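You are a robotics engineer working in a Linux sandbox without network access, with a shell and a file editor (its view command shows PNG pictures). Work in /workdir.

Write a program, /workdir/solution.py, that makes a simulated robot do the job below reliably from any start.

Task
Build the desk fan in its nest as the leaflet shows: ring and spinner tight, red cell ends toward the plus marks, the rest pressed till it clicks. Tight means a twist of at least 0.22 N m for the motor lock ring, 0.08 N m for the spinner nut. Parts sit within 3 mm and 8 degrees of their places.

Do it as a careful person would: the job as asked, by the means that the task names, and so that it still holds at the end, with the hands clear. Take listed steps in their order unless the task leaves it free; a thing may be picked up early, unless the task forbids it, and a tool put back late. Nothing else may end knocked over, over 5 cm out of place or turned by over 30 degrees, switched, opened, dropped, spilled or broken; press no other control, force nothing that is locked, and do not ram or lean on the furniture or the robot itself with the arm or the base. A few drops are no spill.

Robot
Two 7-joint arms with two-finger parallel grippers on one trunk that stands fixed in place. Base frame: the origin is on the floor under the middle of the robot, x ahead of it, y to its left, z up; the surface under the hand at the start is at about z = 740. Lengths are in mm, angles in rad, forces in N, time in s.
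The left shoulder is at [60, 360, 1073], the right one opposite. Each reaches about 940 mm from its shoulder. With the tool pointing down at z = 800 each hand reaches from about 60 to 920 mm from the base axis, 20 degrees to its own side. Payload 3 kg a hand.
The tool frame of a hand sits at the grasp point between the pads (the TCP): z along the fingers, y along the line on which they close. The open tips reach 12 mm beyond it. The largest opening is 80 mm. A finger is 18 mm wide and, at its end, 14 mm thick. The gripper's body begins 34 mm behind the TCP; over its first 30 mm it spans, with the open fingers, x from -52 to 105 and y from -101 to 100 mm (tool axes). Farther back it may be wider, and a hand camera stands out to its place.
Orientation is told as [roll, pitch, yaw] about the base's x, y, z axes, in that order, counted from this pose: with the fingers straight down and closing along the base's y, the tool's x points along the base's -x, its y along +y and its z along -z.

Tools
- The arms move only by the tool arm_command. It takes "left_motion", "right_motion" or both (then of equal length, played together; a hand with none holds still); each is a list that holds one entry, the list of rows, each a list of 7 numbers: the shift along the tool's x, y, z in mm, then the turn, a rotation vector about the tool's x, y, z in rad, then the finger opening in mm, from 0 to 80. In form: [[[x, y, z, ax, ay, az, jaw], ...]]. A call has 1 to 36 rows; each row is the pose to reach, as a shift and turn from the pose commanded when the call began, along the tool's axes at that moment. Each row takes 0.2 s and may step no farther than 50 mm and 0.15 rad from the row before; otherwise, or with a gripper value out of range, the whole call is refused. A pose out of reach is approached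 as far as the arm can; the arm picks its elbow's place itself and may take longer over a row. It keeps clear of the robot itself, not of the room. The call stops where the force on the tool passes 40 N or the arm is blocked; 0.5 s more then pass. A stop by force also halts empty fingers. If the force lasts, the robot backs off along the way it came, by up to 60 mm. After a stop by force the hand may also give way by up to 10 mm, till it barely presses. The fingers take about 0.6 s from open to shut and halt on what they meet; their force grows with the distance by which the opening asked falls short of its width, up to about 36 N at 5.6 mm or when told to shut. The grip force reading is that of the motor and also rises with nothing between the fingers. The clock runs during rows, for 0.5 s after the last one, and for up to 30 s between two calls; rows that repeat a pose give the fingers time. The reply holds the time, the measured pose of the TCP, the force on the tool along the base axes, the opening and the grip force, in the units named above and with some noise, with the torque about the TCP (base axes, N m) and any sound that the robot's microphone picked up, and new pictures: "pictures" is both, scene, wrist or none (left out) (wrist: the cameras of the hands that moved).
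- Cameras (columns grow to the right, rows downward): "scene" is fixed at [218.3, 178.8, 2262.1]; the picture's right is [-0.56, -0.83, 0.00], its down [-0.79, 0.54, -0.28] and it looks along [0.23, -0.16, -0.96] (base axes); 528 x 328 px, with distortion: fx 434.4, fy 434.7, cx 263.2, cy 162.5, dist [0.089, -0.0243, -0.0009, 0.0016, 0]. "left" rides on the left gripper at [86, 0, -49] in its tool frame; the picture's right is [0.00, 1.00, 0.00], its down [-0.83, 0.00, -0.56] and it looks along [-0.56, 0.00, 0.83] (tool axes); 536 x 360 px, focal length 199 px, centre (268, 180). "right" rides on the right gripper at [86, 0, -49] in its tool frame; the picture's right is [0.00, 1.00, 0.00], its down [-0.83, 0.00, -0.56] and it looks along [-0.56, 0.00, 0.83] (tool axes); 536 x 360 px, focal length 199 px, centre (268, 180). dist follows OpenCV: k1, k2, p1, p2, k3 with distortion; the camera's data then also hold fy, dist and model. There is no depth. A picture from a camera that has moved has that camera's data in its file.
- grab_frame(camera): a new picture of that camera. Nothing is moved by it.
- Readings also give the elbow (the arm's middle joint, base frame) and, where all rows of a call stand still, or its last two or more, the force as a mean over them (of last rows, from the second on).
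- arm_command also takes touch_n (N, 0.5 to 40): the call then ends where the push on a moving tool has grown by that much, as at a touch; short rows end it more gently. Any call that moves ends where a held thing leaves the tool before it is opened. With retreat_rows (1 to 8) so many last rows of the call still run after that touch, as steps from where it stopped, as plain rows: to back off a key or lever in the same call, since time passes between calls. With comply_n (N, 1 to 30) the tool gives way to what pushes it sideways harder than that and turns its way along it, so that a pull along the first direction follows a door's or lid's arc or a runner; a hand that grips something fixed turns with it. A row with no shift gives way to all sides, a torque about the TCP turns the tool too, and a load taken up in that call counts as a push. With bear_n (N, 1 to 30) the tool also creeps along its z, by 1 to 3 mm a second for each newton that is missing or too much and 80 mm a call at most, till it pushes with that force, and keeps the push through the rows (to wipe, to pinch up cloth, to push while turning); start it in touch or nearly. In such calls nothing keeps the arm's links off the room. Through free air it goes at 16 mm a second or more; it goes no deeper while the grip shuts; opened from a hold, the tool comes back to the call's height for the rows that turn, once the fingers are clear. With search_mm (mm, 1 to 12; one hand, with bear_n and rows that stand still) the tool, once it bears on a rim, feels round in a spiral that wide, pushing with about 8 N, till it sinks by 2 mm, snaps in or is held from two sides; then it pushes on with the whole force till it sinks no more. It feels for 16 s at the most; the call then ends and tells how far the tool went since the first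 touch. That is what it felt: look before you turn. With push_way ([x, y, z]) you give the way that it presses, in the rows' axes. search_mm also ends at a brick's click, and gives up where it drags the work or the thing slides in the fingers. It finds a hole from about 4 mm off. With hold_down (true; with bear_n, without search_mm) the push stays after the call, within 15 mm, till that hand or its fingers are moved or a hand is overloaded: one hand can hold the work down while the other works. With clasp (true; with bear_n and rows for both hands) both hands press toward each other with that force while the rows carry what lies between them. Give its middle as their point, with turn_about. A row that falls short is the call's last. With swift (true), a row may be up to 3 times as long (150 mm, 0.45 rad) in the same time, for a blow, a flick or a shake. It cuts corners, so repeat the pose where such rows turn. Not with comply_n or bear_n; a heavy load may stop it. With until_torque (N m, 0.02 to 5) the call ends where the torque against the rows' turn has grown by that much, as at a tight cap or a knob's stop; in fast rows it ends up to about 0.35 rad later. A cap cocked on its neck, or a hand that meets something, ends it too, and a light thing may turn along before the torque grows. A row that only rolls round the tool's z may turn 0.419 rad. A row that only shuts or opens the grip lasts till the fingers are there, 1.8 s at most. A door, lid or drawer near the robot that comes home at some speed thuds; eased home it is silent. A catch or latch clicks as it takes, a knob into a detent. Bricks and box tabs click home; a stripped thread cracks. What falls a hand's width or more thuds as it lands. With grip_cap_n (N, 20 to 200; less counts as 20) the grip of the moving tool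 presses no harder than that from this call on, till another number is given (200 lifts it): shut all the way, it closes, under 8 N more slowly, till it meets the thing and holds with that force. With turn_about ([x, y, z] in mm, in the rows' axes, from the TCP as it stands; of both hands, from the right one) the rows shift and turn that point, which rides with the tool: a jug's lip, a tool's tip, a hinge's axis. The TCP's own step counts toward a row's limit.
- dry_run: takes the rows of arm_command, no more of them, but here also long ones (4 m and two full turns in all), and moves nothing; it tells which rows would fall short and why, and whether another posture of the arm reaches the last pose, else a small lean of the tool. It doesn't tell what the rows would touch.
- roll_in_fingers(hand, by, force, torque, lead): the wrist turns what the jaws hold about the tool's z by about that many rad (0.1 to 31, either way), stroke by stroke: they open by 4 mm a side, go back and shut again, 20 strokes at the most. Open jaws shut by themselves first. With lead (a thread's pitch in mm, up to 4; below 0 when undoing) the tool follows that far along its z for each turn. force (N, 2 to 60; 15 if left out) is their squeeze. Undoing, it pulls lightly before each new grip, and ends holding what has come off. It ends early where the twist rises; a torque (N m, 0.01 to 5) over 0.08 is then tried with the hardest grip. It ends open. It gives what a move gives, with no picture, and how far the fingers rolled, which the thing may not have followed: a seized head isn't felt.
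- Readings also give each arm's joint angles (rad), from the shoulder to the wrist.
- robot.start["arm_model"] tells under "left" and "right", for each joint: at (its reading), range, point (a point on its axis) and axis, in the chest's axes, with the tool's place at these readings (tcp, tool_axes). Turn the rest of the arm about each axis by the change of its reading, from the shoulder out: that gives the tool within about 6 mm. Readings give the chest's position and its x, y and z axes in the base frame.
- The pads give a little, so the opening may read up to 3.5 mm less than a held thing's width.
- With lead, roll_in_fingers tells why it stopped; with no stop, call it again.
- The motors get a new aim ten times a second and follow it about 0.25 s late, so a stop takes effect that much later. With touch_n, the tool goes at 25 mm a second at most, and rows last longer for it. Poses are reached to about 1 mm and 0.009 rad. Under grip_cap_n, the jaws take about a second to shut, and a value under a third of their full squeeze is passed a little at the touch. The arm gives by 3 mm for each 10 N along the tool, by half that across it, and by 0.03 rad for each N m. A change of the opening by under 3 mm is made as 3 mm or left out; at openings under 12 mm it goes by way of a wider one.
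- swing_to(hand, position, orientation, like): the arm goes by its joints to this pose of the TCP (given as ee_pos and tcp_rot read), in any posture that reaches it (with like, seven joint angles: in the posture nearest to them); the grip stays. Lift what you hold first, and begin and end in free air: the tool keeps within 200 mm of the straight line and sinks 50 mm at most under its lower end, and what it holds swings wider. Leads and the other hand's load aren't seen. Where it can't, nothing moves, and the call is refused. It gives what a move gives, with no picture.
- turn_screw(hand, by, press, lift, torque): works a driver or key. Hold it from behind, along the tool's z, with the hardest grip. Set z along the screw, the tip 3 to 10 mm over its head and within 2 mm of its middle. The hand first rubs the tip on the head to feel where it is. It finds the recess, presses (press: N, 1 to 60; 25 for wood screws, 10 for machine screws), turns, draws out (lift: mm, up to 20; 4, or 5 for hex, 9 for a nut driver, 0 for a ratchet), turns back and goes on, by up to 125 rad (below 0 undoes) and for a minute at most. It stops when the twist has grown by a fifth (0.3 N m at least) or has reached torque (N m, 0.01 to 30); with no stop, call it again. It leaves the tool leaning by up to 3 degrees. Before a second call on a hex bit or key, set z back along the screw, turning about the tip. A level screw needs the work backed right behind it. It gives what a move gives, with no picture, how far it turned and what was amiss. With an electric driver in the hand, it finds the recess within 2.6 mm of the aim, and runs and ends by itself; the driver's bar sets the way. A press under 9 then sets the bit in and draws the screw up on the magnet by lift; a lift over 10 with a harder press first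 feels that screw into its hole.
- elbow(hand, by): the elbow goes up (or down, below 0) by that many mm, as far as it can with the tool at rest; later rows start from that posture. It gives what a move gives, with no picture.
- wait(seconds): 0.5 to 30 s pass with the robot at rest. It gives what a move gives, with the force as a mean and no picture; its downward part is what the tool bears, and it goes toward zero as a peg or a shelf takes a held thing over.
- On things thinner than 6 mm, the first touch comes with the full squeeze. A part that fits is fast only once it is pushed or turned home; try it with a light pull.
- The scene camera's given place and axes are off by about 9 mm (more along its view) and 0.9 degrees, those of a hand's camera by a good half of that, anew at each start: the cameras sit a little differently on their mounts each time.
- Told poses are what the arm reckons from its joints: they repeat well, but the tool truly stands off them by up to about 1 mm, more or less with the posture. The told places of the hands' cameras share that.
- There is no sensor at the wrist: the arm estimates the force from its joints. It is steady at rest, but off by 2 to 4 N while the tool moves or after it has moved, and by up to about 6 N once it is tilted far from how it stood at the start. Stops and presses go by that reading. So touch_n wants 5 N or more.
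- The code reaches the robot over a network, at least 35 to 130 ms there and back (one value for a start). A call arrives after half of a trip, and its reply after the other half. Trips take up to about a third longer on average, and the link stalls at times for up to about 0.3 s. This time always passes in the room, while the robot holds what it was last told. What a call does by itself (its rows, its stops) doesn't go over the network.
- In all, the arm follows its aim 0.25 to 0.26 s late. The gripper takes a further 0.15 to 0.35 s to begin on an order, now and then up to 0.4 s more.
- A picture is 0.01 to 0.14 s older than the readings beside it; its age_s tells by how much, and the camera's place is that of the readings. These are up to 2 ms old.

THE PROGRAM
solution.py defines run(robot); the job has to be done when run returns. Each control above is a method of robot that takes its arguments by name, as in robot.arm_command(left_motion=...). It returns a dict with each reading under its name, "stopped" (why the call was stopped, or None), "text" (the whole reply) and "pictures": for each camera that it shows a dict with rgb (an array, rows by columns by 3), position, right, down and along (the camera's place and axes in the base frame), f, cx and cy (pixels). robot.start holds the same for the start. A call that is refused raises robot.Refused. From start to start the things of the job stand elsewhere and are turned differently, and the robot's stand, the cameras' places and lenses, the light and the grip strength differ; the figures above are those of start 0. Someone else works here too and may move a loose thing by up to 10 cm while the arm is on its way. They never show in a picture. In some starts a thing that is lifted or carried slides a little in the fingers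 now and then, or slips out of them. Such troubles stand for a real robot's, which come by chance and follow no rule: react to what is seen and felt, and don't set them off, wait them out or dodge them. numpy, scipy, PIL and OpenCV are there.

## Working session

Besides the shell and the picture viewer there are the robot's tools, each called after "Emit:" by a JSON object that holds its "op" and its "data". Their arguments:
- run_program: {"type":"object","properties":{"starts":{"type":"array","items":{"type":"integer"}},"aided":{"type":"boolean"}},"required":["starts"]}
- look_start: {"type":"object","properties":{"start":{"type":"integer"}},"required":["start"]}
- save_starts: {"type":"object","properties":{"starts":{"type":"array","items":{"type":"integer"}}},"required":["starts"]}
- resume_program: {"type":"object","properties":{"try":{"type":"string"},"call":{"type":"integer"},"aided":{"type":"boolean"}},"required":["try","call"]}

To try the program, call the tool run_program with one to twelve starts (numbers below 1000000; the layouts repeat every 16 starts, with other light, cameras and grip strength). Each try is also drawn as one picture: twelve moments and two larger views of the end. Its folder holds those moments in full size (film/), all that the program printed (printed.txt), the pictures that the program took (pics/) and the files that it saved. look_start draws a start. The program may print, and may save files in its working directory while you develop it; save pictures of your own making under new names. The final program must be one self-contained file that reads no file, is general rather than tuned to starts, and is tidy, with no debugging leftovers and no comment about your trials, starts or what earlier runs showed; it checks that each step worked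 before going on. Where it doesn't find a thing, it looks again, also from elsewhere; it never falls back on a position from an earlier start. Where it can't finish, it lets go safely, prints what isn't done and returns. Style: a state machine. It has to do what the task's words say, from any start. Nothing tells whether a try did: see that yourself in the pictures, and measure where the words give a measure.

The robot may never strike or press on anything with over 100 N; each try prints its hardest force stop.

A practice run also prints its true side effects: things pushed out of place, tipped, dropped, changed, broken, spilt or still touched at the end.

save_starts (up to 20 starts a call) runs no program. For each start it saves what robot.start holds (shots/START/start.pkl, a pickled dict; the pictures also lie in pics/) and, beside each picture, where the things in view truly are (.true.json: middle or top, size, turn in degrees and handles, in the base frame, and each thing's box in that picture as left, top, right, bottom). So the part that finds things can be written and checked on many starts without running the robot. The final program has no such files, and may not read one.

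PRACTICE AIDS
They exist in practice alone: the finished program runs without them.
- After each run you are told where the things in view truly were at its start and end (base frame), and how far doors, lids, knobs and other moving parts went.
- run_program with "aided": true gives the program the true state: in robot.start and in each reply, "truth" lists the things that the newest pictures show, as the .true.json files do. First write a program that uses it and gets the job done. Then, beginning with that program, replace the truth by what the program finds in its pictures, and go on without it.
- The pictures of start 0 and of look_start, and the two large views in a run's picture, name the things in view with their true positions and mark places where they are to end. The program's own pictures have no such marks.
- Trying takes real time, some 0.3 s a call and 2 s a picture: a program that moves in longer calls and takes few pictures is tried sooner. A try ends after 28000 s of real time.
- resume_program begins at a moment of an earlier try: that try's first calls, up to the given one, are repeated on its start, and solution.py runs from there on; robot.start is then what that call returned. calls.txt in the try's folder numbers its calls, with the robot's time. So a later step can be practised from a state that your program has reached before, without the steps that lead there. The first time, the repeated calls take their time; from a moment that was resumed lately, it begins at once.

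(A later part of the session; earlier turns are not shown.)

```bash
cd /workdir; ls; wc -l src/*; cat dev/build.sh; cat src/p9_job.py
```

```text
dev
pics
runs
shots
solution.py
src
src_old1
src_old2
src_old3
start0
tmp
   90 src/p1_head.py
  160 src/p1k_kit.py
   38 src/p1s_steps.py
  203 src/p2_arm.py
   21 src/p3_map.py
  287 src/p4_plan.py
  186 src/p6_view.py
  184 src/p7_find.py
   53 src/p8_table.py
  429 src/p9_job.py
 1651 total
cd /workdir; cat src/p*.py "$@" > solution.py; python3 -m pyflakes solution.py 2>/dev/null | head; python3 -c "import solution"
# ---------------------------------------------------------------------------------------------
# The job
# ---------------------------------------------------------------------------------------------

class State(Enum):
    LOCATE = auto()         # find the fan's body
    CALIBRATE = auto()      # find how each hand's camera sits, from the body's marks
    SURVEY = auto()         # map the table
    INSPECT = auto()        # see from all sides whether a part has fallen over
    CHOOSE = auto()         # plan the next part's grip
    MEASURE = auto()        # see where the body now stands in its nest
    APPROACH = auto()       # see the part from close by
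    PICK = auto()
    CARRY = auto()
    SET_DOWN = auto()       # put it on the table, for another grip
    INSERT = auto()
    SCREW = auto()
    PRESS = auto()          # press it home and feel that it is there
    TAKE_OUT = auto()       # bring a part that has stuck back to the table
    RECOVER = auto()
    FINISH = auto()


OVERVIEW = 290.0            # the hand passes over the leaflet at this height
REACH = 860.0               # from a shoulder, on the table
MOST_SETBACKS = 6           # in one step
MOST_CHOICES = 25
CALIBRATION_LOOKS = (       # wrist turn, pitch, distance beyond the foot's middle, height
    (0.0, 0.0, 70, 150), (0.0, 0.0, -20, 75), (1.1, 0.0, 20, 110), (2.2, 0.0, -10, 75), (2.2, 0.0, 60, 140),
    (-1.1, 0.0, 20, 110), (-2.2, 0.0, 60, 140), (-2.2, 0.0, -10, 75))
INSPECTION_LOOKS = ((-2.3, 0), (-1.15, 0), (0.0, 0), (0.0, 70), (1.15, 0), (2.3, 0))    # wrist turn, distance beyond
PROBES = (np.zeros(3), *(reach * heading(2 * PI * (index + reach) / count)
                         for reach, count in ((1.2, 6), (2.3, 10)) for index in range(count)))


class Job:
    def __init__(self, robot):
        self.link = Link(robot)
        self.arms = [Arm(self.link, side) for side in ("left", "right")]
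        self.fans = {}          # the body's pose, as each arm reckons it
        self.calibrated = False
        self.parts, self.clutter, self.table = [], Clutter(), None
        self.done = []
        self.plan = None
        self.hold = None        # the held part's pose in the tool's frame
        self.resume = None      # the state that goes on with a part that was left in its place
        self.high = 0.0         # how far over its seat that part was last felt
        self.measurer = None    # the arm that has seen the body since it was last touched
        self.upset = None       # the name of the part that may have fallen over
        self.doubted = []       # places where a close look did not bear out the survey
        self.surveys = self.setbacks = self.choices = 0

    @property
    def step(self):
        return STEPS[len(self.done)]

    @property
    def fan(self):
        return self.fans[self.arms[0]]

    def run(self):
        state = State.LOCATE
        while state is not State.FINISH:
            try:
                state = getattr(self, state.name.lower())()
            except Setback as setback:
                print(f"{self.step.kind.name}: {setback}")
                self.setbacks += 1
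                if self.plan:
                    self.plan.arm.failures += 1
                state = State.RECOVER if self.setbacks <= MOST_SETBACKS + 2 else State.FINISH
        self.finish()

    # Looking

    def use(self, arm):
        for other in self.arms:
            if other is not arm:
                other.park()
        if arm.twisted:
            arm.withdraw()
        return arm

    def terrain(self, without=None):
        return Terrain(self.clutter, self.fan, self.done, [part for part in self.parts if part is not without])

    def look(self, arm, target, yaw, pitch, ahead, height):
        """A picture, if one can be had, with the TCP `height` over the target and up to `ahead` beyond it."""
        terrain = self.terrain()
        for beyond in np.arange(ahead, -120, -10):
            tool = tool_at(target + beyond * heading(yaw) + height * UP, yaw, pitch)
            if arm.strain(tool) + terrain.crowding(tool, 80) < 4:
                arm.travel(tool, 80, terrain, look=True)
                return [View(arm)]
        return []

    def hover_height(self, part):
        return max(part.kind.tall + 32, self.terrain().highest(part.pose.pos, part.pose.pos, 60) + 25)

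    def locate(self):
        for arm, (x, y) in product(self.arms, ((540, 80), (640, 240), (450, -60))):
            self.use(arm).move(tool_at([x, y * arm.sign, TABLE + OVERVIEW], 0.0, 0.3), jaw=80, look=True)
            fan = find_fan(View(arm))
            if fan:
                self.fans = dict.fromkeys(self.arms, fan)
                return State.CALIBRATE
        raise Setback("the fan's body is nowhere to be seen")

    def calibrate(self):
        for arm in self.arms:
            self.use(arm)
            fan, views = self.fan, []
            foot = fan.point([FOOT, 0, 0])
            for turn, *stance in CALIBRATION_LOOKS:
                views += self.look(arm, foot, arm.easy_yaw(foot) + turn, *stance)
            views += self.look(arm, fan.pos, fan.yaw, 0.45, 30, 120)
            for marks, within in ((PLUS_MARKS, 20), (MARKS, 4), (MARKS, 2)):
                fan = measure_marks(views, fan, marks, within, calibrate=True)
                if fan is None:
                    raise Setback(f"the {arm.side} camera does not show the body's marks")
            self.fans[arm], arm.white = fan, white_of(views, fan)
        self.calibrated = True
        return State.SURVEY

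    def survey(self):
        shift = 60 * min(self.surveys, 1) * heading(2.4 * self.surveys)
        self.surveys += 1
        views = []
        for arm in sorted(self.arms, key=lambda arm: arm.parked):
            self.use(arm).rise(TABLE + OVERVIEW - 70)
            for x, y in ((-200, 120), (0, 120), (0, 400), (-200, 400)):
                views += self.look(arm, self.fan.pos + shift + [x, y * arm.sign, 0], 0.0, 0.3, 0, OVERVIEW)
        names = {step.kind.name for step in STEPS[len(self.done):]} | {HOLDER.name}
        kinds = [kind for kind in KINDS if kind.name in names and (not kind.fallen or kind.name == self.upset)]
        self.parts, self.clutter, self.table = map_table(views, self.fan, self.done, kinds)
        return State.INSPECT if any(kind.fallen for kind in kinds) else State.CHOOSE

    def inspect(self):
        kinds = [kind for kind in KINDS if kind.name == self.upset]
        for part in self.likely_parts():
            spot = part.pose.pos
            arm = self.use(min(self.arms, key=lambda arm: abs(apart(arm.shoulder, spot) - 520)))
            views = []
            for turn, ahead in INSPECTION_LOOKS:
                views += self.look(arm, spot, arm.easy_yaw(spot) + turn, 0.0, ahead, self.hover_height(part))
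            found = best_match(views, kinds, spot)
            if found:
                part.kind, part.pose, part.evidence = found.kind, found.pose, found.evidence
        return State.CHOOSE

    def measure(self):
        """The body has some play in its nest, so it is seen afresh, at first from the yaw of the step."""
        plan = self.plan
        arm, fan = plan.arm, self.fans[plan.arm]
        filled = [step.place[1] for step in self.done if step.kind is CELL]
        marks = [mark for mark in PLUS_MARKS + MINUS_MARKS if all(abs(mark.point[1] - y) > 33 for y in filled)]
        spot = fan.point([FOOT, np.mean([mark.point[1] for mark in marks] or self.done[-1].place[1]), 0])
        others = [(arm.easy_yaw(spot) + turn, 12) for turn in (0.0, 1.2, -1.2)]
        for yaw, within in [(tool_yaw(plan.moved_to(plan.goal)), 3), *others]:
            if marks:
                seen = measure_marks(self.look(arm, spot, yaw, 0.0, 20, 120), fan, marks, within)
            else:
                seen = measure_by_part(self.look(arm, spot, yaw, 0.0, 65, 85), fan, self.done[-1])
            if seen:
                break
        else:
            raise Setback("the fan's body is not where it was")
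        shift = seen.then(fan.inverse())
        self.fans = {other: shift.then(pose) for other, pose in self.fans.items()}
        plan.goal, self.measurer = shift.then(plan.goal), arm
        return State.APPROACH

    def approach(self):
        plan = self.plan
        arm, part = plan.arm, plan.part
        was, kind = part.pose, part.kind
        height = self.hover_height(part)
        pitch = 0.0 if kind.fallen else tool_pitch(plan.tool)
        views = self.look(arm, was.pos, tool_yaw(plan.tool), pitch, 60, height + 10)
        arm.travel(plan.tool.raised(TABLE + height - plan.tool.pos[2]), 80, self.terrain(), look=True)
        found = best_match(views + [View(arm)], [kind], was.pos)
        if found is None:
            self.doubted.append(was.pos)
            raise Setback("it is not where it was seen")
        # Which way a fallen part points was better seen from all sides.
        turn = wrap(found.pose.yaw - was.yaw, PI if kind.fallen else kind.symmetry) if kind.symmetry else 0.0
        part.pose = Pose(found.pose.pos, spin(turn) @ was.rot)
        plan.tool = part.pose.then(was.inverse().then(plan.tool))
        clear = self.terrain(without=part).crowding(plan.tool, plan.jaw) < np.inf
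        return State.PICK if clear and abs(turn) < 0.2 else State.CHOOSE

    # Planning

    def likely_parts(self):
        """The things within reach that look like the step's part, the likeliest first."""
        parts = [part for part in self.parts if part.kind.name == self.step.kind.name
                 and any(apart(part.pose.pos, arm.shoulder) < REACH for arm in self.arms)]
        doubtful = [part for part in parts if any(apart(part.pose.pos, spot) < 8 for spot in self.doubted)]
        return sorted(parts, key=lambda part: (part in doubtful, -part.evidence))

    def choose(self):
        step = self.step
        self.choices += 1
        if self.choices > MOST_CHOICES:
            raise Setback("no grip leads to its place")
        parts = self.likely_parts()
        if not parts:
            raise Setback("it is nowhere to be seen")
        wanted = sum(other.kind is step.kind for other in STEPS[len(self.done):])
        place = self.fan.point([*step.place, 0])
        for part in sorted(parts[:wanted], key=lambda part: apart(part.pose.pos, place)):
            self.plan = best_plan(self.arms, part, step, self.fans, self.terrain(without=part), self.table)
            if self.plan:
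                arm = self.use(self.plan.arm)
                return State.MEASURE if self.plan.final and arm is not self.measurer else State.APPROACH
        raise Setback("no hand can take it")

    # Handling

    def descend(self, tool):
        """Brings the open fingers down round the part."""
        for above in (5, 0):
            if self.plan.arm.move(tool.raised(above), stride=5, touch=12):
                raise Setback("the fingers met something on their way down")

    def grasp(self):
        arm = self.plan.arm
        arm.grip(0)
        if abs(arm.opening + 1 - self.plan.grip.width) > 2.5:
            raise Setback(f"the fingers shut to {arm.opening:.0f} mm, not on the part")

    def pick(self):
        plan = self.plan
        arm, part, grip = plan.arm, plan.part, plan.grip
        arm.move(plan.tool.raised(part.kind.tall - grip.tip + 6), plan.jaw, stride=20)
        self.descend(plan.tool)
        self.grasp()
        # The pads have drawn the part to their middle, and squared it if it has flat sides.
        tool = arm.pose
        along = heading(tool_yaw(tool))
        turn = 0 if grip.flats is None else wrap(tool_yaw(tool) - part.pose.yaw - grip.flats, PI)
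        pose = part.pose.turned(turn * UP, tool.pos)
        part.pose = Pose(at_height(tool.pos + along * (along @ (pose.pos - tool.pos)), pose.pos[2]), pose.rot)
        plan.tool, self.hold = tool, tool.inverse().then(part.pose)
        return State.CARRY

    def lower(self, height, **how):
        """Brings the held part this far over its goal."""
        return self.plan.arm.move(self.plan.goal.raised(height).then(self.hold.inverse()), **how)

    def height(self):
        """How far the held part is over its goal."""
        return self.plan.arm.pose.point(self.hold.pos)[2] - self.plan.goal.pos[2]

    def held_pose(self):
        """The held part's pose, as the latest picture shows it."""
        arm = self.plan.arm
        pose = swung(View(arm), self.plan.part.kind, arm.pose.then(self.hold))
        if pose is None:
            raise Setback("it has slid in the fingers")
        return pose

    def carry(self):
        plan = self.plan
        arm, part = plan.arm, plan.part
        start = arm.pose.point(self.hold.pos)
        terrain = self.terrain(without=part)
        hand = arm.pose.point(HAND_BODY)[:, 2].min() - start[2]
        clear = max(terrain.highest(start, plan.goal.pos, part.kind.radius + 25) + 12,
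                    terrain.highest(start, plan.goal.pos, 125) + 18 - hand, start[2] - TABLE + 15, 50)
        arm.lift(TABLE + clear - start[2], stride=20)
        self.lower(TABLE + clear - plan.goal.pos[2], stride=35)
        return State.INSERT if plan.final else State.SET_DOWN

    def let_go(self, wider):
        arm, self.hold = self.plan.arm, None
        arm.grip(self.plan.grip.width + wider)
        arm.lift(max(30, self.plan.part.kind.tall - self.plan.grip.tip + 10), stride=12)

    def set_down(self):
        self.lower(14, stride=15)
        self.lower(-3, stride=2.5, touch=6)
        self.let_go(min(16, self.plan.jaw - self.plan.grip.width))
        part, goal = self.plan.part, self.plan.goal
        part.pose = Pose(at_height(goal.pos, TABLE), spin(goal.yaw))
        return State.RECOVER if part.kind.fallen else State.CHOOSE

    def insert(self):
        """Lowers the part into its place; where it rests on the rim, it is lifted and tried a little aside."""
        plan, step = self.plan, self.step
        arm, place, rim = plan.arm, plan.goal, step.rim - step.seat
        self.link.clicks, self.measurer, self.resume = 0, None, State.PRESS
        plan.goal = Pose(place.pos - step.shy * self.fan.rot[:, 0], place.rot)
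        self.lower(rim + 16, stride=15, look=step.swings)
        if step.swings:
            self.hold = arm.pose.inverse().then(self.held_pose())
        for offset in PROBES:
            plan.goal = Pose(place.pos + offset, place.rot)
            if self.lower(rim + 3, stride=4, touch=9):
                raise Setback("it meets something above its place")
            if not step.thread:
                self.lower(7 if step.kind is CELL else 0, stride=2.5, touch=7)
            arm.bear(min(step.push, 8), rows=10 if step.thread else 6, look=step.swings)
            if step.swings and self.held_pose().pos[2] - place.pos[2] > rim - 5:
                raise Setback("it has caught on something and swung in the fingers")
            if self.height() > rim + 2.5:
                raise Setback("it meets something above its place")
            if self.height() < rim - 1.3 and step.thread:
                return State.SCREW
            if self.height() < rim - 1.3 and step.push > 8:
                arm.bear(step.push, rows=8)
            if self.height() < rim - 2.5 or self.link.clicks > 0:
                home = self.height() < 1.5
                self.let_go(LET_GO)
                return self.accomplish() if home and self.link.clicks > 0 else State.PRESS
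            self.lower(rim + 3, stride=5)
        raise Setback("it does not go into its place")

    def reach_round(self):
        """Brings the open fingers back to the part that was left in its place."""
        plan = self.plan
        tool = plan.moved_to(plan.goal).raised(self.high)
        plan.arm.travel(tool.raised(40), plan.grip.width + LET_GO, self.terrain(without=plan.part))
        self.descend(tool)

    def roll(self, by, **options):
        """Turns the part on its thread, and tells whether that ended before the whole angle."""
        plan = self.plan
        arm, (lead, _, squeeze) = plan.arm, self.step.thread
        if self.hold is None:
            arm.move(Pose(arm.pos, plan.moved_to(plan.goal).rot))
        self.hold = None
        stopped = arm.call("roll_in_fingers", hand=arm.side, by=by, force=squeeze, lead=lead if by > 0 else -lead,
                           **options)
        arm.jaw = 0 if stopped and by < 0 else plan.grip.width + 13
        if stopped and by > 0 and "twist" not in stopped:
            raise Setback(stopped)
        return bool(stopped)

    def screw(self):
        """The part counts as tight when the twist has been reached twice."""
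        step, stops = self.step, 0
        if self.hold is None:
            self.reach_round()
        self.resume, self.high = State.SCREW, (step.rim - step.seat) / 2
        for _ in range(10):
            stops += self.roll(3 * PI, torque=step.thread[1])
            if stops == 2:
                break
        self.plan.arm.lift(30, stride=12)
        return State.PRESS if stops == 2 else State.TAKE_OUT

    def press(self):
        """The fingertips feel for the part's top, and press harder while it is too high or has not clicked."""
        plan, step = self.plan, self.step
        arm, fan = plan.arm, self.fans[plan.arm]
        terrain = self.terrain(without=plan.part)
        for side in (1, -1, 1):
            spot = fan.point([step.place[0], step.place[1] + side * step.beside, step.seat + step.kind.tall])
            tool = pressing_pose(arm, spot, (tool_yaw(arm.aim), fan.yaw), terrain)
            arm.travel(tool.raised(step.rim - step.seat + 8 if step.straddle else 22), step.straddle, terrain)
            arm.move(tool.raised(9), stride=7, touch=9)
            for force, rows in ((8, 10), (step.press, 8)):
                arm.bear(force, rows)
                high = arm.pos[2] - tool.pos[2]
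                home = abs(high) < 2.2 and (self.link.clicks > 0 or not step.click)
                if home or not -2.2 < high < step.rim - step.seat - 1.5:
                    break
            arm.lift(30, stride=12)
            if home:
                return self.accomplish()
            if high <= -2.2:
                self.resume = None
                raise Setback("it is not in its place")
        if high >= 2.2:
            self.high = 3 if step.swings else high
            return State.TAKE_OUT
        print(f"{step.kind.name}: pressed home, but no click was heard")
        return self.accomplish()

    def accomplish(self):
        self.parts.remove(self.plan.part)
        self.done.append(self.step)
        self.plan = self.resume = None
        self.setbacks = self.choices = 0
        for arm in self.arms:
            arm.failures = 0
        return State.FINISH if len(self.done) == len(STEPS) else State.CHOOSE

    # Setbacks and the end

    def take_out(self):
        plan = self.plan
        self.reach_round()
        if self.step.thread and not any(self.roll(-3 * PI) for _ in range(8)):
            raise Setback("it does not come off its thread")
        self.grasp()
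        self.hold = plan.tool.inverse().then(plan.part.pose)
        raise Setback("it has stuck, and is taken out again")

    def recover(self):
        """What is still held goes back to where it was taken, and both arms go to free air."""
        plan = self.plan
        if self.hold is not None and plan.arm.opening > plan.grip.width - 4:
            plan.goal, plan.final, self.resume = plan.part.pose, False, None
            self.carry()
            self.set_down()
        self.hold, self.upset = None, self.step.kind.name
        for arm in self.arms:
            arm.withdraw()
        if self.setbacks > MOST_SETBACKS:
            return State.FINISH
        return self.resume or (State.SURVEY if self.calibrated else State.LOCATE)

    def finish(self):
        for arm in self.arms:
            try:
                if self.hold is not None and arm is self.plan.arm:
                    arm.bear(5, rows=24)
                arm.withdraw()
                arm.park()
            except Setback as setback:
                print(setback)
        missing = [step.kind.name for step in STEPS[len(self.done):]]
        print("Not done: " + ", ".join(missing) if missing else "The fan is built.")


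def run(robot):
    Job(robot).run()
```

```bash
cd /workdir; cat src/p1_head.py src/p1s_steps.py src/p2_arm.py
```

```text
"""Builds the desk fan in its nest, step by step as the leaflet shows.

Lengths are in mm, angles in rad.  Heights named `tall`, `tip`, `seat` and the like count from
the table top; poses are in the robot's base frame.
"""
from contextlib import suppress
from dataclasses import dataclass, replace
from enum import Enum, auto
from functools import cached_property
from itertools import permutations, product

import cv2
import numpy as np
from scipy import ndimage
from scipy.optimize import least_squares
from scipy.spatial.transform import Rotation

PI = np.pi
UP = np.array([0.0, 0.0, 1.0])
TABLE = 740.0


class Setback(Exception):
    """A step did not go as meant; the job looks afresh and tries again."""


def spin(angle):
    """Rotation about the vertical."""
    c, s = np.cos(angle), np.sin(angle)
    return np.array([[c, -s, 0.0], [s, c, 0.0], [0.0, 0.0, 1.0]])


def heading(angle):
    return np.array([np.cos(angle), np.sin(angle), 0.0])


def wrap(angle, period=2 * PI):
    return (angle + period / 2) % period - period / 2


def at_height(point, z):
    return np.array([point[0], point[1], z], float)


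def apart(a, b):
    """Distance on the table."""
    return float(np.hypot(a[0] - b[0], a[1] - b[1]))


def lattice(xs, ys, zs):
    return np.array(list(product(np.atleast_1d(xs), np.atleast_1d(ys), np.atleast_1d(zs))), float)


def lathe(*profile, x=0.0, y=0.0):
    """Circles round an upright axis, each given by its radius and height."""
    turns = np.arange(32) * PI / 16
    return np.array([(x + r * np.cos(turn), y + r * np.sin(turn), z) for r, z in profile for turn in turns])


@dataclass(frozen=True)
class Pose:
    """Place and axes of a thing; a part's origin is the middle of its underside."""
    pos: np.ndarray
    rot: np.ndarray

    @property
    def yaw(self):
        return float(np.arctan2(self.rot[1, 0], self.rot[0, 0]))

    def point(self, local):
        return np.asarray(local, float) @ self.rot.T + self.pos

    def local(self, point):
        return (np.asarray(point, float) - self.pos) @ self.rot

    def then(self, other):
        return Pose(self.point(other.pos), self.rot @ other.rot)

    def inverse(self):
        return Pose(-self.pos @ self.rot, self.rot.T)

    def raised(self, by):
        return Pose(self.pos + by * UP, self.rot)

    def turned(self, rotation, about):
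        """The pose after a turn, given as a rotation vector, about a point."""
        rot = Rotation.from_rotvec(rotation).as_matrix()
        return Pose(about + rot @ (self.pos - about), rot @ self.rot)


# ---------------------------------------------------------------------------------------------
# The leaflet's steps
# ---------------------------------------------------------------------------------------------

@dataclass(frozen=True, eq=False)
class Step:
    """One part and its place in the body's frame: origin under the hub, foot toward -x."""
    kind: Kind
    place: tuple
    rim: float              # height of the part's underside when it rests on the rim of its place
    seat: float             # ... and when it is home
    turn: float = 0.0
    push: float = 12.0      # the force with which it is put in
    press: float = 20.0     # ... and the most with which it is pressed home
    click: bool = False     # whether it is held by a catch
    thread: tuple = None    # pitch, tightening torque in N m, squeeze in N
    lean: float = 0.0       # the hand turns it so far about its own length, to keep off the guard
    shy: float = 0.0        # it comes down on a slant, from so far before its place, to pass the neck
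    swings: bool = False    # it is held near one end, so it may swing in the fingers
    straddle: float = 0.0   # the opening of the fingers that press it, to either side of a shaft
    beside: float = 0.0     # ... or how far from its middle they press, along the foot


STEPS = (
    Step(MOTOR, (0, 0), 23, 9, PI / 2),
    Step(RING, (0, 0), 23, 16, push=6, press=8, thread=(2, 0.3, 30), straddle=22),
    Step(PROPELLER, (0, 0), 67, 38, straddle=13),
    Step(NUT, (0, 0), 67, 59, push=5, press=8, thread=(1, 0.12, 20)),
    Step(GUARD, (0, 0), 59, 46),
    *(Step(CAP, corner, 59, 50, push=11.5, press=13, click=True) for corner in CORNERS),    # more would tip the body
    Step(CENTRE_CAP, (0, 0), 92, 87, push=14, click=True),
    *(Step(CELL, (FOOT, y), 24, 10, -PI / 2, push=6, press=22, click=True, lean=0.14) for y in (-59, 59)),
    Step(BOARD, (FOOT, 0), 22, 15, PI / 2),
    Step(COVER, (FOOT - 0.4, 0), 29, 16, PI / 2, push=8, press=30, click=True, shy=3, swings=True, beside=22),
    Step(KNOB, (FOOT, 0), 47, 37, push=14, press=25, click=True),
)


# ---------------------------------------------------------------------------------------------
# The arms
# ---------------------------------------------------------------------------------------------

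TOOL_DOWN = np.diag([-1.0, 1.0, -1.0])
TIP = 12.0                  # the fingertips reach so far beyond the TCP
LET_GO = 7.5                # the fingers open by so much to leave a part in its place
TRAVEL = TABLE + 150        # an empty hand passes over everything on the table at this height


def tool_at(pos, yaw, pitch=0.0):
    """A tool pose; a positive pitch raises the camera's side of the hand."""
    c, s = np.cos(pitch), np.sin(pitch)
    return Pose(np.asarray(pos, float), spin(yaw) @ np.array([[c, 0, s], [0, 1, 0], [-s, 0, c]]) @ TOOL_DOWN)


def tool_yaw(tool):
    return float(np.arctan2(-tool.rot[0, 1], tool.rot[1, 1]))


def tool_pitch(tool):
    return float(np.arctan2(tool.rot[2, 0], -tool.rot[2, 2]))


def alike(one, other, angle):
    """Whether two poses differ by less than this turn."""
    return np.trace(one.rot.T @ other.rot) > 1 + 2 * np.cos(angle)


class Link:
    """The robot and its latest reply."""

    def __init__(self, robot):
        self.robot = robot
        self.reply = robot.start
        self.clicks = 0

    def call(self, control, **arguments):
        try:
            self.reply = getattr(self.robot, control)(**arguments)
        except self.robot.Refused as refusal:
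            raise Setback(f"{control} was refused: {refusal}") from None
        heard = str(self.reply.get("heard", ""))
        self.clicks += ("snap" in heard or "click" in heard) - ("pop" in heard)
        return self.reply["stopped"] or ""


class Arm:
    def __init__(self, link, side):
        self.link, self.side = link, side
        self.sign = 1 if side == "left" else -1
        self.shoulder = np.add(link.reply["chest position"], link.reply["arm_model"][side]["point"][0])
        self.aim = self.pose    # the pose that was last commanded, as far as it is known
        self.jaw = 80.0
        self.perch = np.array([400, 560 * self.sign, TABLE + 310])      # where it is parked
        self.parked = False
        self.failures = 0       # in the present step; they make the other hand the better choice
        self.home = link.reply[f"{side}_joint angles"]
        self.mount = Pose(np.zeros(3), np.eye(3))   # its camera's true pose, from the told one
        self.white = np.ones(3, np.float32)         # the tint in which that camera shows grey

    def reading(self, name):
        return np.array(self.link.reply[f"{self.side}_{name}"], float)

    @property
    def pose(self):
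        return Pose(self.pos, Rotation.from_euler("xyz", self.reading("tcp_rot")).as_matrix() @ TOOL_DOWN)

    @property
    def pos(self):
        return self.reading("ee_pos")

    @property
    def opening(self):
        return float(self.reading("grip_width"))

    @property
    def twisted(self):
        """Whether the upper arm has wound itself round, which leaves the shoulder little range."""
        return abs(self.reading("joint angles")[2]) > 1.4

    def azimuth(self, pos):
        return np.arctan2(pos[1] - self.shoulder[1], pos[0] - self.shoulder[0])

    def easy_yaw(self, pos):
        """The tool's yaw at which the last joint stands in the middle of its range."""
        return self.azimuth(pos) - self.sign * PI / 4

    def wrist_turn(self, tool):
        return wrap(tool_yaw(tool) - self.easy_yaw(tool.pos))

    def turn_to(self, tool):
        """How far the wrist has to turn from the aim; its joint tells which way round it is wound."""
        wound = self.sign * (self.reading("joint angles")[6] + PI / 4)
        return self.wrist_turn(tool) - wound - wrap(self.wrist_turn(self.aim) - wound)

    def strain(self, tool):
        """0 for an easy pose, more toward the arm's limits, infinite beyond them."""
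        axis = tool.rot[:, 2]
        to_shoulder = self.shoulder - (tool.pos - 207 * axis)
        along = to_shoulder @ axis
        stretch = np.hypot(along, np.linalg.norm(to_shoulder - along * axis) - 88)
        turn = abs(self.wrist_turn(tool))
        if not 250 < stretch < 708 or turn > 2.6:
            return np.inf
        return max(0, stretch - 680) / 15 + max(0, 290 - stretch) / 20 + 2 * max(0, turn - 2.0)

    def path(self, goal, stride):
        """Poses from the aim to the goal, eased in and out, turning the way that the wrist allows."""
        start = self.aim
        turn = self.turn_to(goal) + self.azimuth(goal.pos) - self.azimuth(start.pos)
        lean = Rotation.from_matrix(start.rot.T @ spin(-turn) @ goal.rot).as_rotvec()
        need = max(np.linalg.norm(goal.pos - start.pos) / stride, (abs(turn) + np.linalg.norm(lean)) / 0.14)
        count = max(1, int(np.ceil(need)))
        pace = np.ones(count) if count < 3 else np.r_[0.35, 0.7, np.ones(count - 2), 0.7, 0.35]
        return [Pose(start.pos + (goal.pos - start.pos) * share,
                     spin(turn * share) @ start.rot @ Rotation.from_rotvec(lean * share).as_matrix())
                for share in np.cumsum(pace) / pace.sum()]

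    def call(self, control, **arguments):
        self.parked = False
        stopped = self.link.call(control, **arguments)
        if stopped or control != "arm_command":
            self.aim = self.pose
        if "left the tool" in stopped:
            raise Setback("the part slipped out of the fingers")
        return stopped

    def play(self, poses, look=False, **options):
        steps = [self.aim.inverse().then(pose) for pose in poses]
        rows = [[*map(float, np.r_[step.pos, Rotation.from_matrix(step.rot).as_rotvec()]), float(self.jaw)]
                for step in steps]
        if look:
            options["pictures"] = "wrist"
        stopped = self.call("arm_command", **{f"{self.side}_motion": [rows]}, **options)
        if not stopped:
            # The arm ends up to a millimetre off its aim, so a small gap is only partly believed.
            aim, pose = poses[-1], self.pose
            gap, twist = pose.pos - aim.pos, Rotation.from_matrix(aim.rot.T @ pose.rot).as_rotvec()
            trust = 1.0 if np.linalg.norm(gap) > 2 or np.linalg.norm(twist) > 0.02 else 0.3
            self.aim = Pose(aim.pos + trust * gap, aim.rot @ Rotation.from_rotvec(trust * twist).as_matrix())
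        return stopped

    def move(self, goal, jaw=None, stride=45.0, look=False, touch=None):
        """Moves in a straight line; with `touch`, tells whether it ended at one."""
        if jaw is not None:
            self.jaw = min(jaw, 80.0)
        options = {"touch_n": touch} if touch else {}
        for _ in range(4):
            poses = self.path(goal, stride)
            count = min(len(poses), 20 if abs(self.turn_to(goal)) > 1.6 else 35)
            last = count == len(poses)
            stopped = self.play(poses[:count] + poses[-1:] * (look and last), look and last, **options)
            if stopped and not touch:
                raise Setback(f"the {self.side} hand was stopped: {stopped}")
            if stopped or last and np.linalg.norm(self.pos - goal.pos) < 6 and alike(self.pose, goal, 0.06):
                return bool(stopped)
        raise Setback(f"the {self.side} hand does not get where it should")

    def lift(self, by, stride=25.0):
        self.move(self.aim.raised(by), stride=stride)

    def rise(self, z, stride=45.0):
        if self.aim.pos[2] < z - 1:
            self.lift(z - self.aim.pos[2], stride)

    def travel(self, goal, jaw, terrain, look=False):
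        """Takes the empty hand to a pose, by way of free air unless it is near and the way is clear."""
        if (apart(goal.pos, self.pos) > 90 or not alike(self.aim, goal, 0.32)
                or any(terrain.crowding(*stance) > 2 for stance in product(self.path(goal, 10), (self.jaw, jaw)))):
            self.rise(TRAVEL)
            if goal.pos[2] < TRAVEL - 5:
                self.move(goal.raised(TRAVEL - goal.pos[2]), jaw)
        self.move(goal, jaw, look=look)

    def grip(self, jaw):
        self.jaw = min(jaw, 80.0)
        self.play([self.aim] * 3)

    def bear(self, force, rows, look=False):
        """Pushes straight down with this force."""
        way = [float(v) for v in -UP @ self.aim.rot]
        self.play([self.aim] * rows, look, bear_n=force, push_way=way)
        self.aim = self.aim.raised(self.pos[2] - self.aim.pos[2])

    def withdraw(self):
        """Lets go, rises to free air and takes an easy posture there."""
        if self.twisted or not self.parked:
            self.grip(self.opening + LET_GO)
            with suppress(Setback):     # a joint may be at its end; the swing frees it
                self.park()
            if self.pos[2] < TRAVEL - 65:
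                raise Setback(f"the {self.side} hand does not get clear of the table")
            self.call("swing_to", hand=self.side, position=self.perch.tolist(), orientation=[0, 0, 0], like=self.home)
            self.parked = True

    def park(self):
        if not self.parked:
            self.rise(TRAVEL + 40)
            self.move(tool_at(self.perch, 0.0), jaw=80)
            self.parked = True
```

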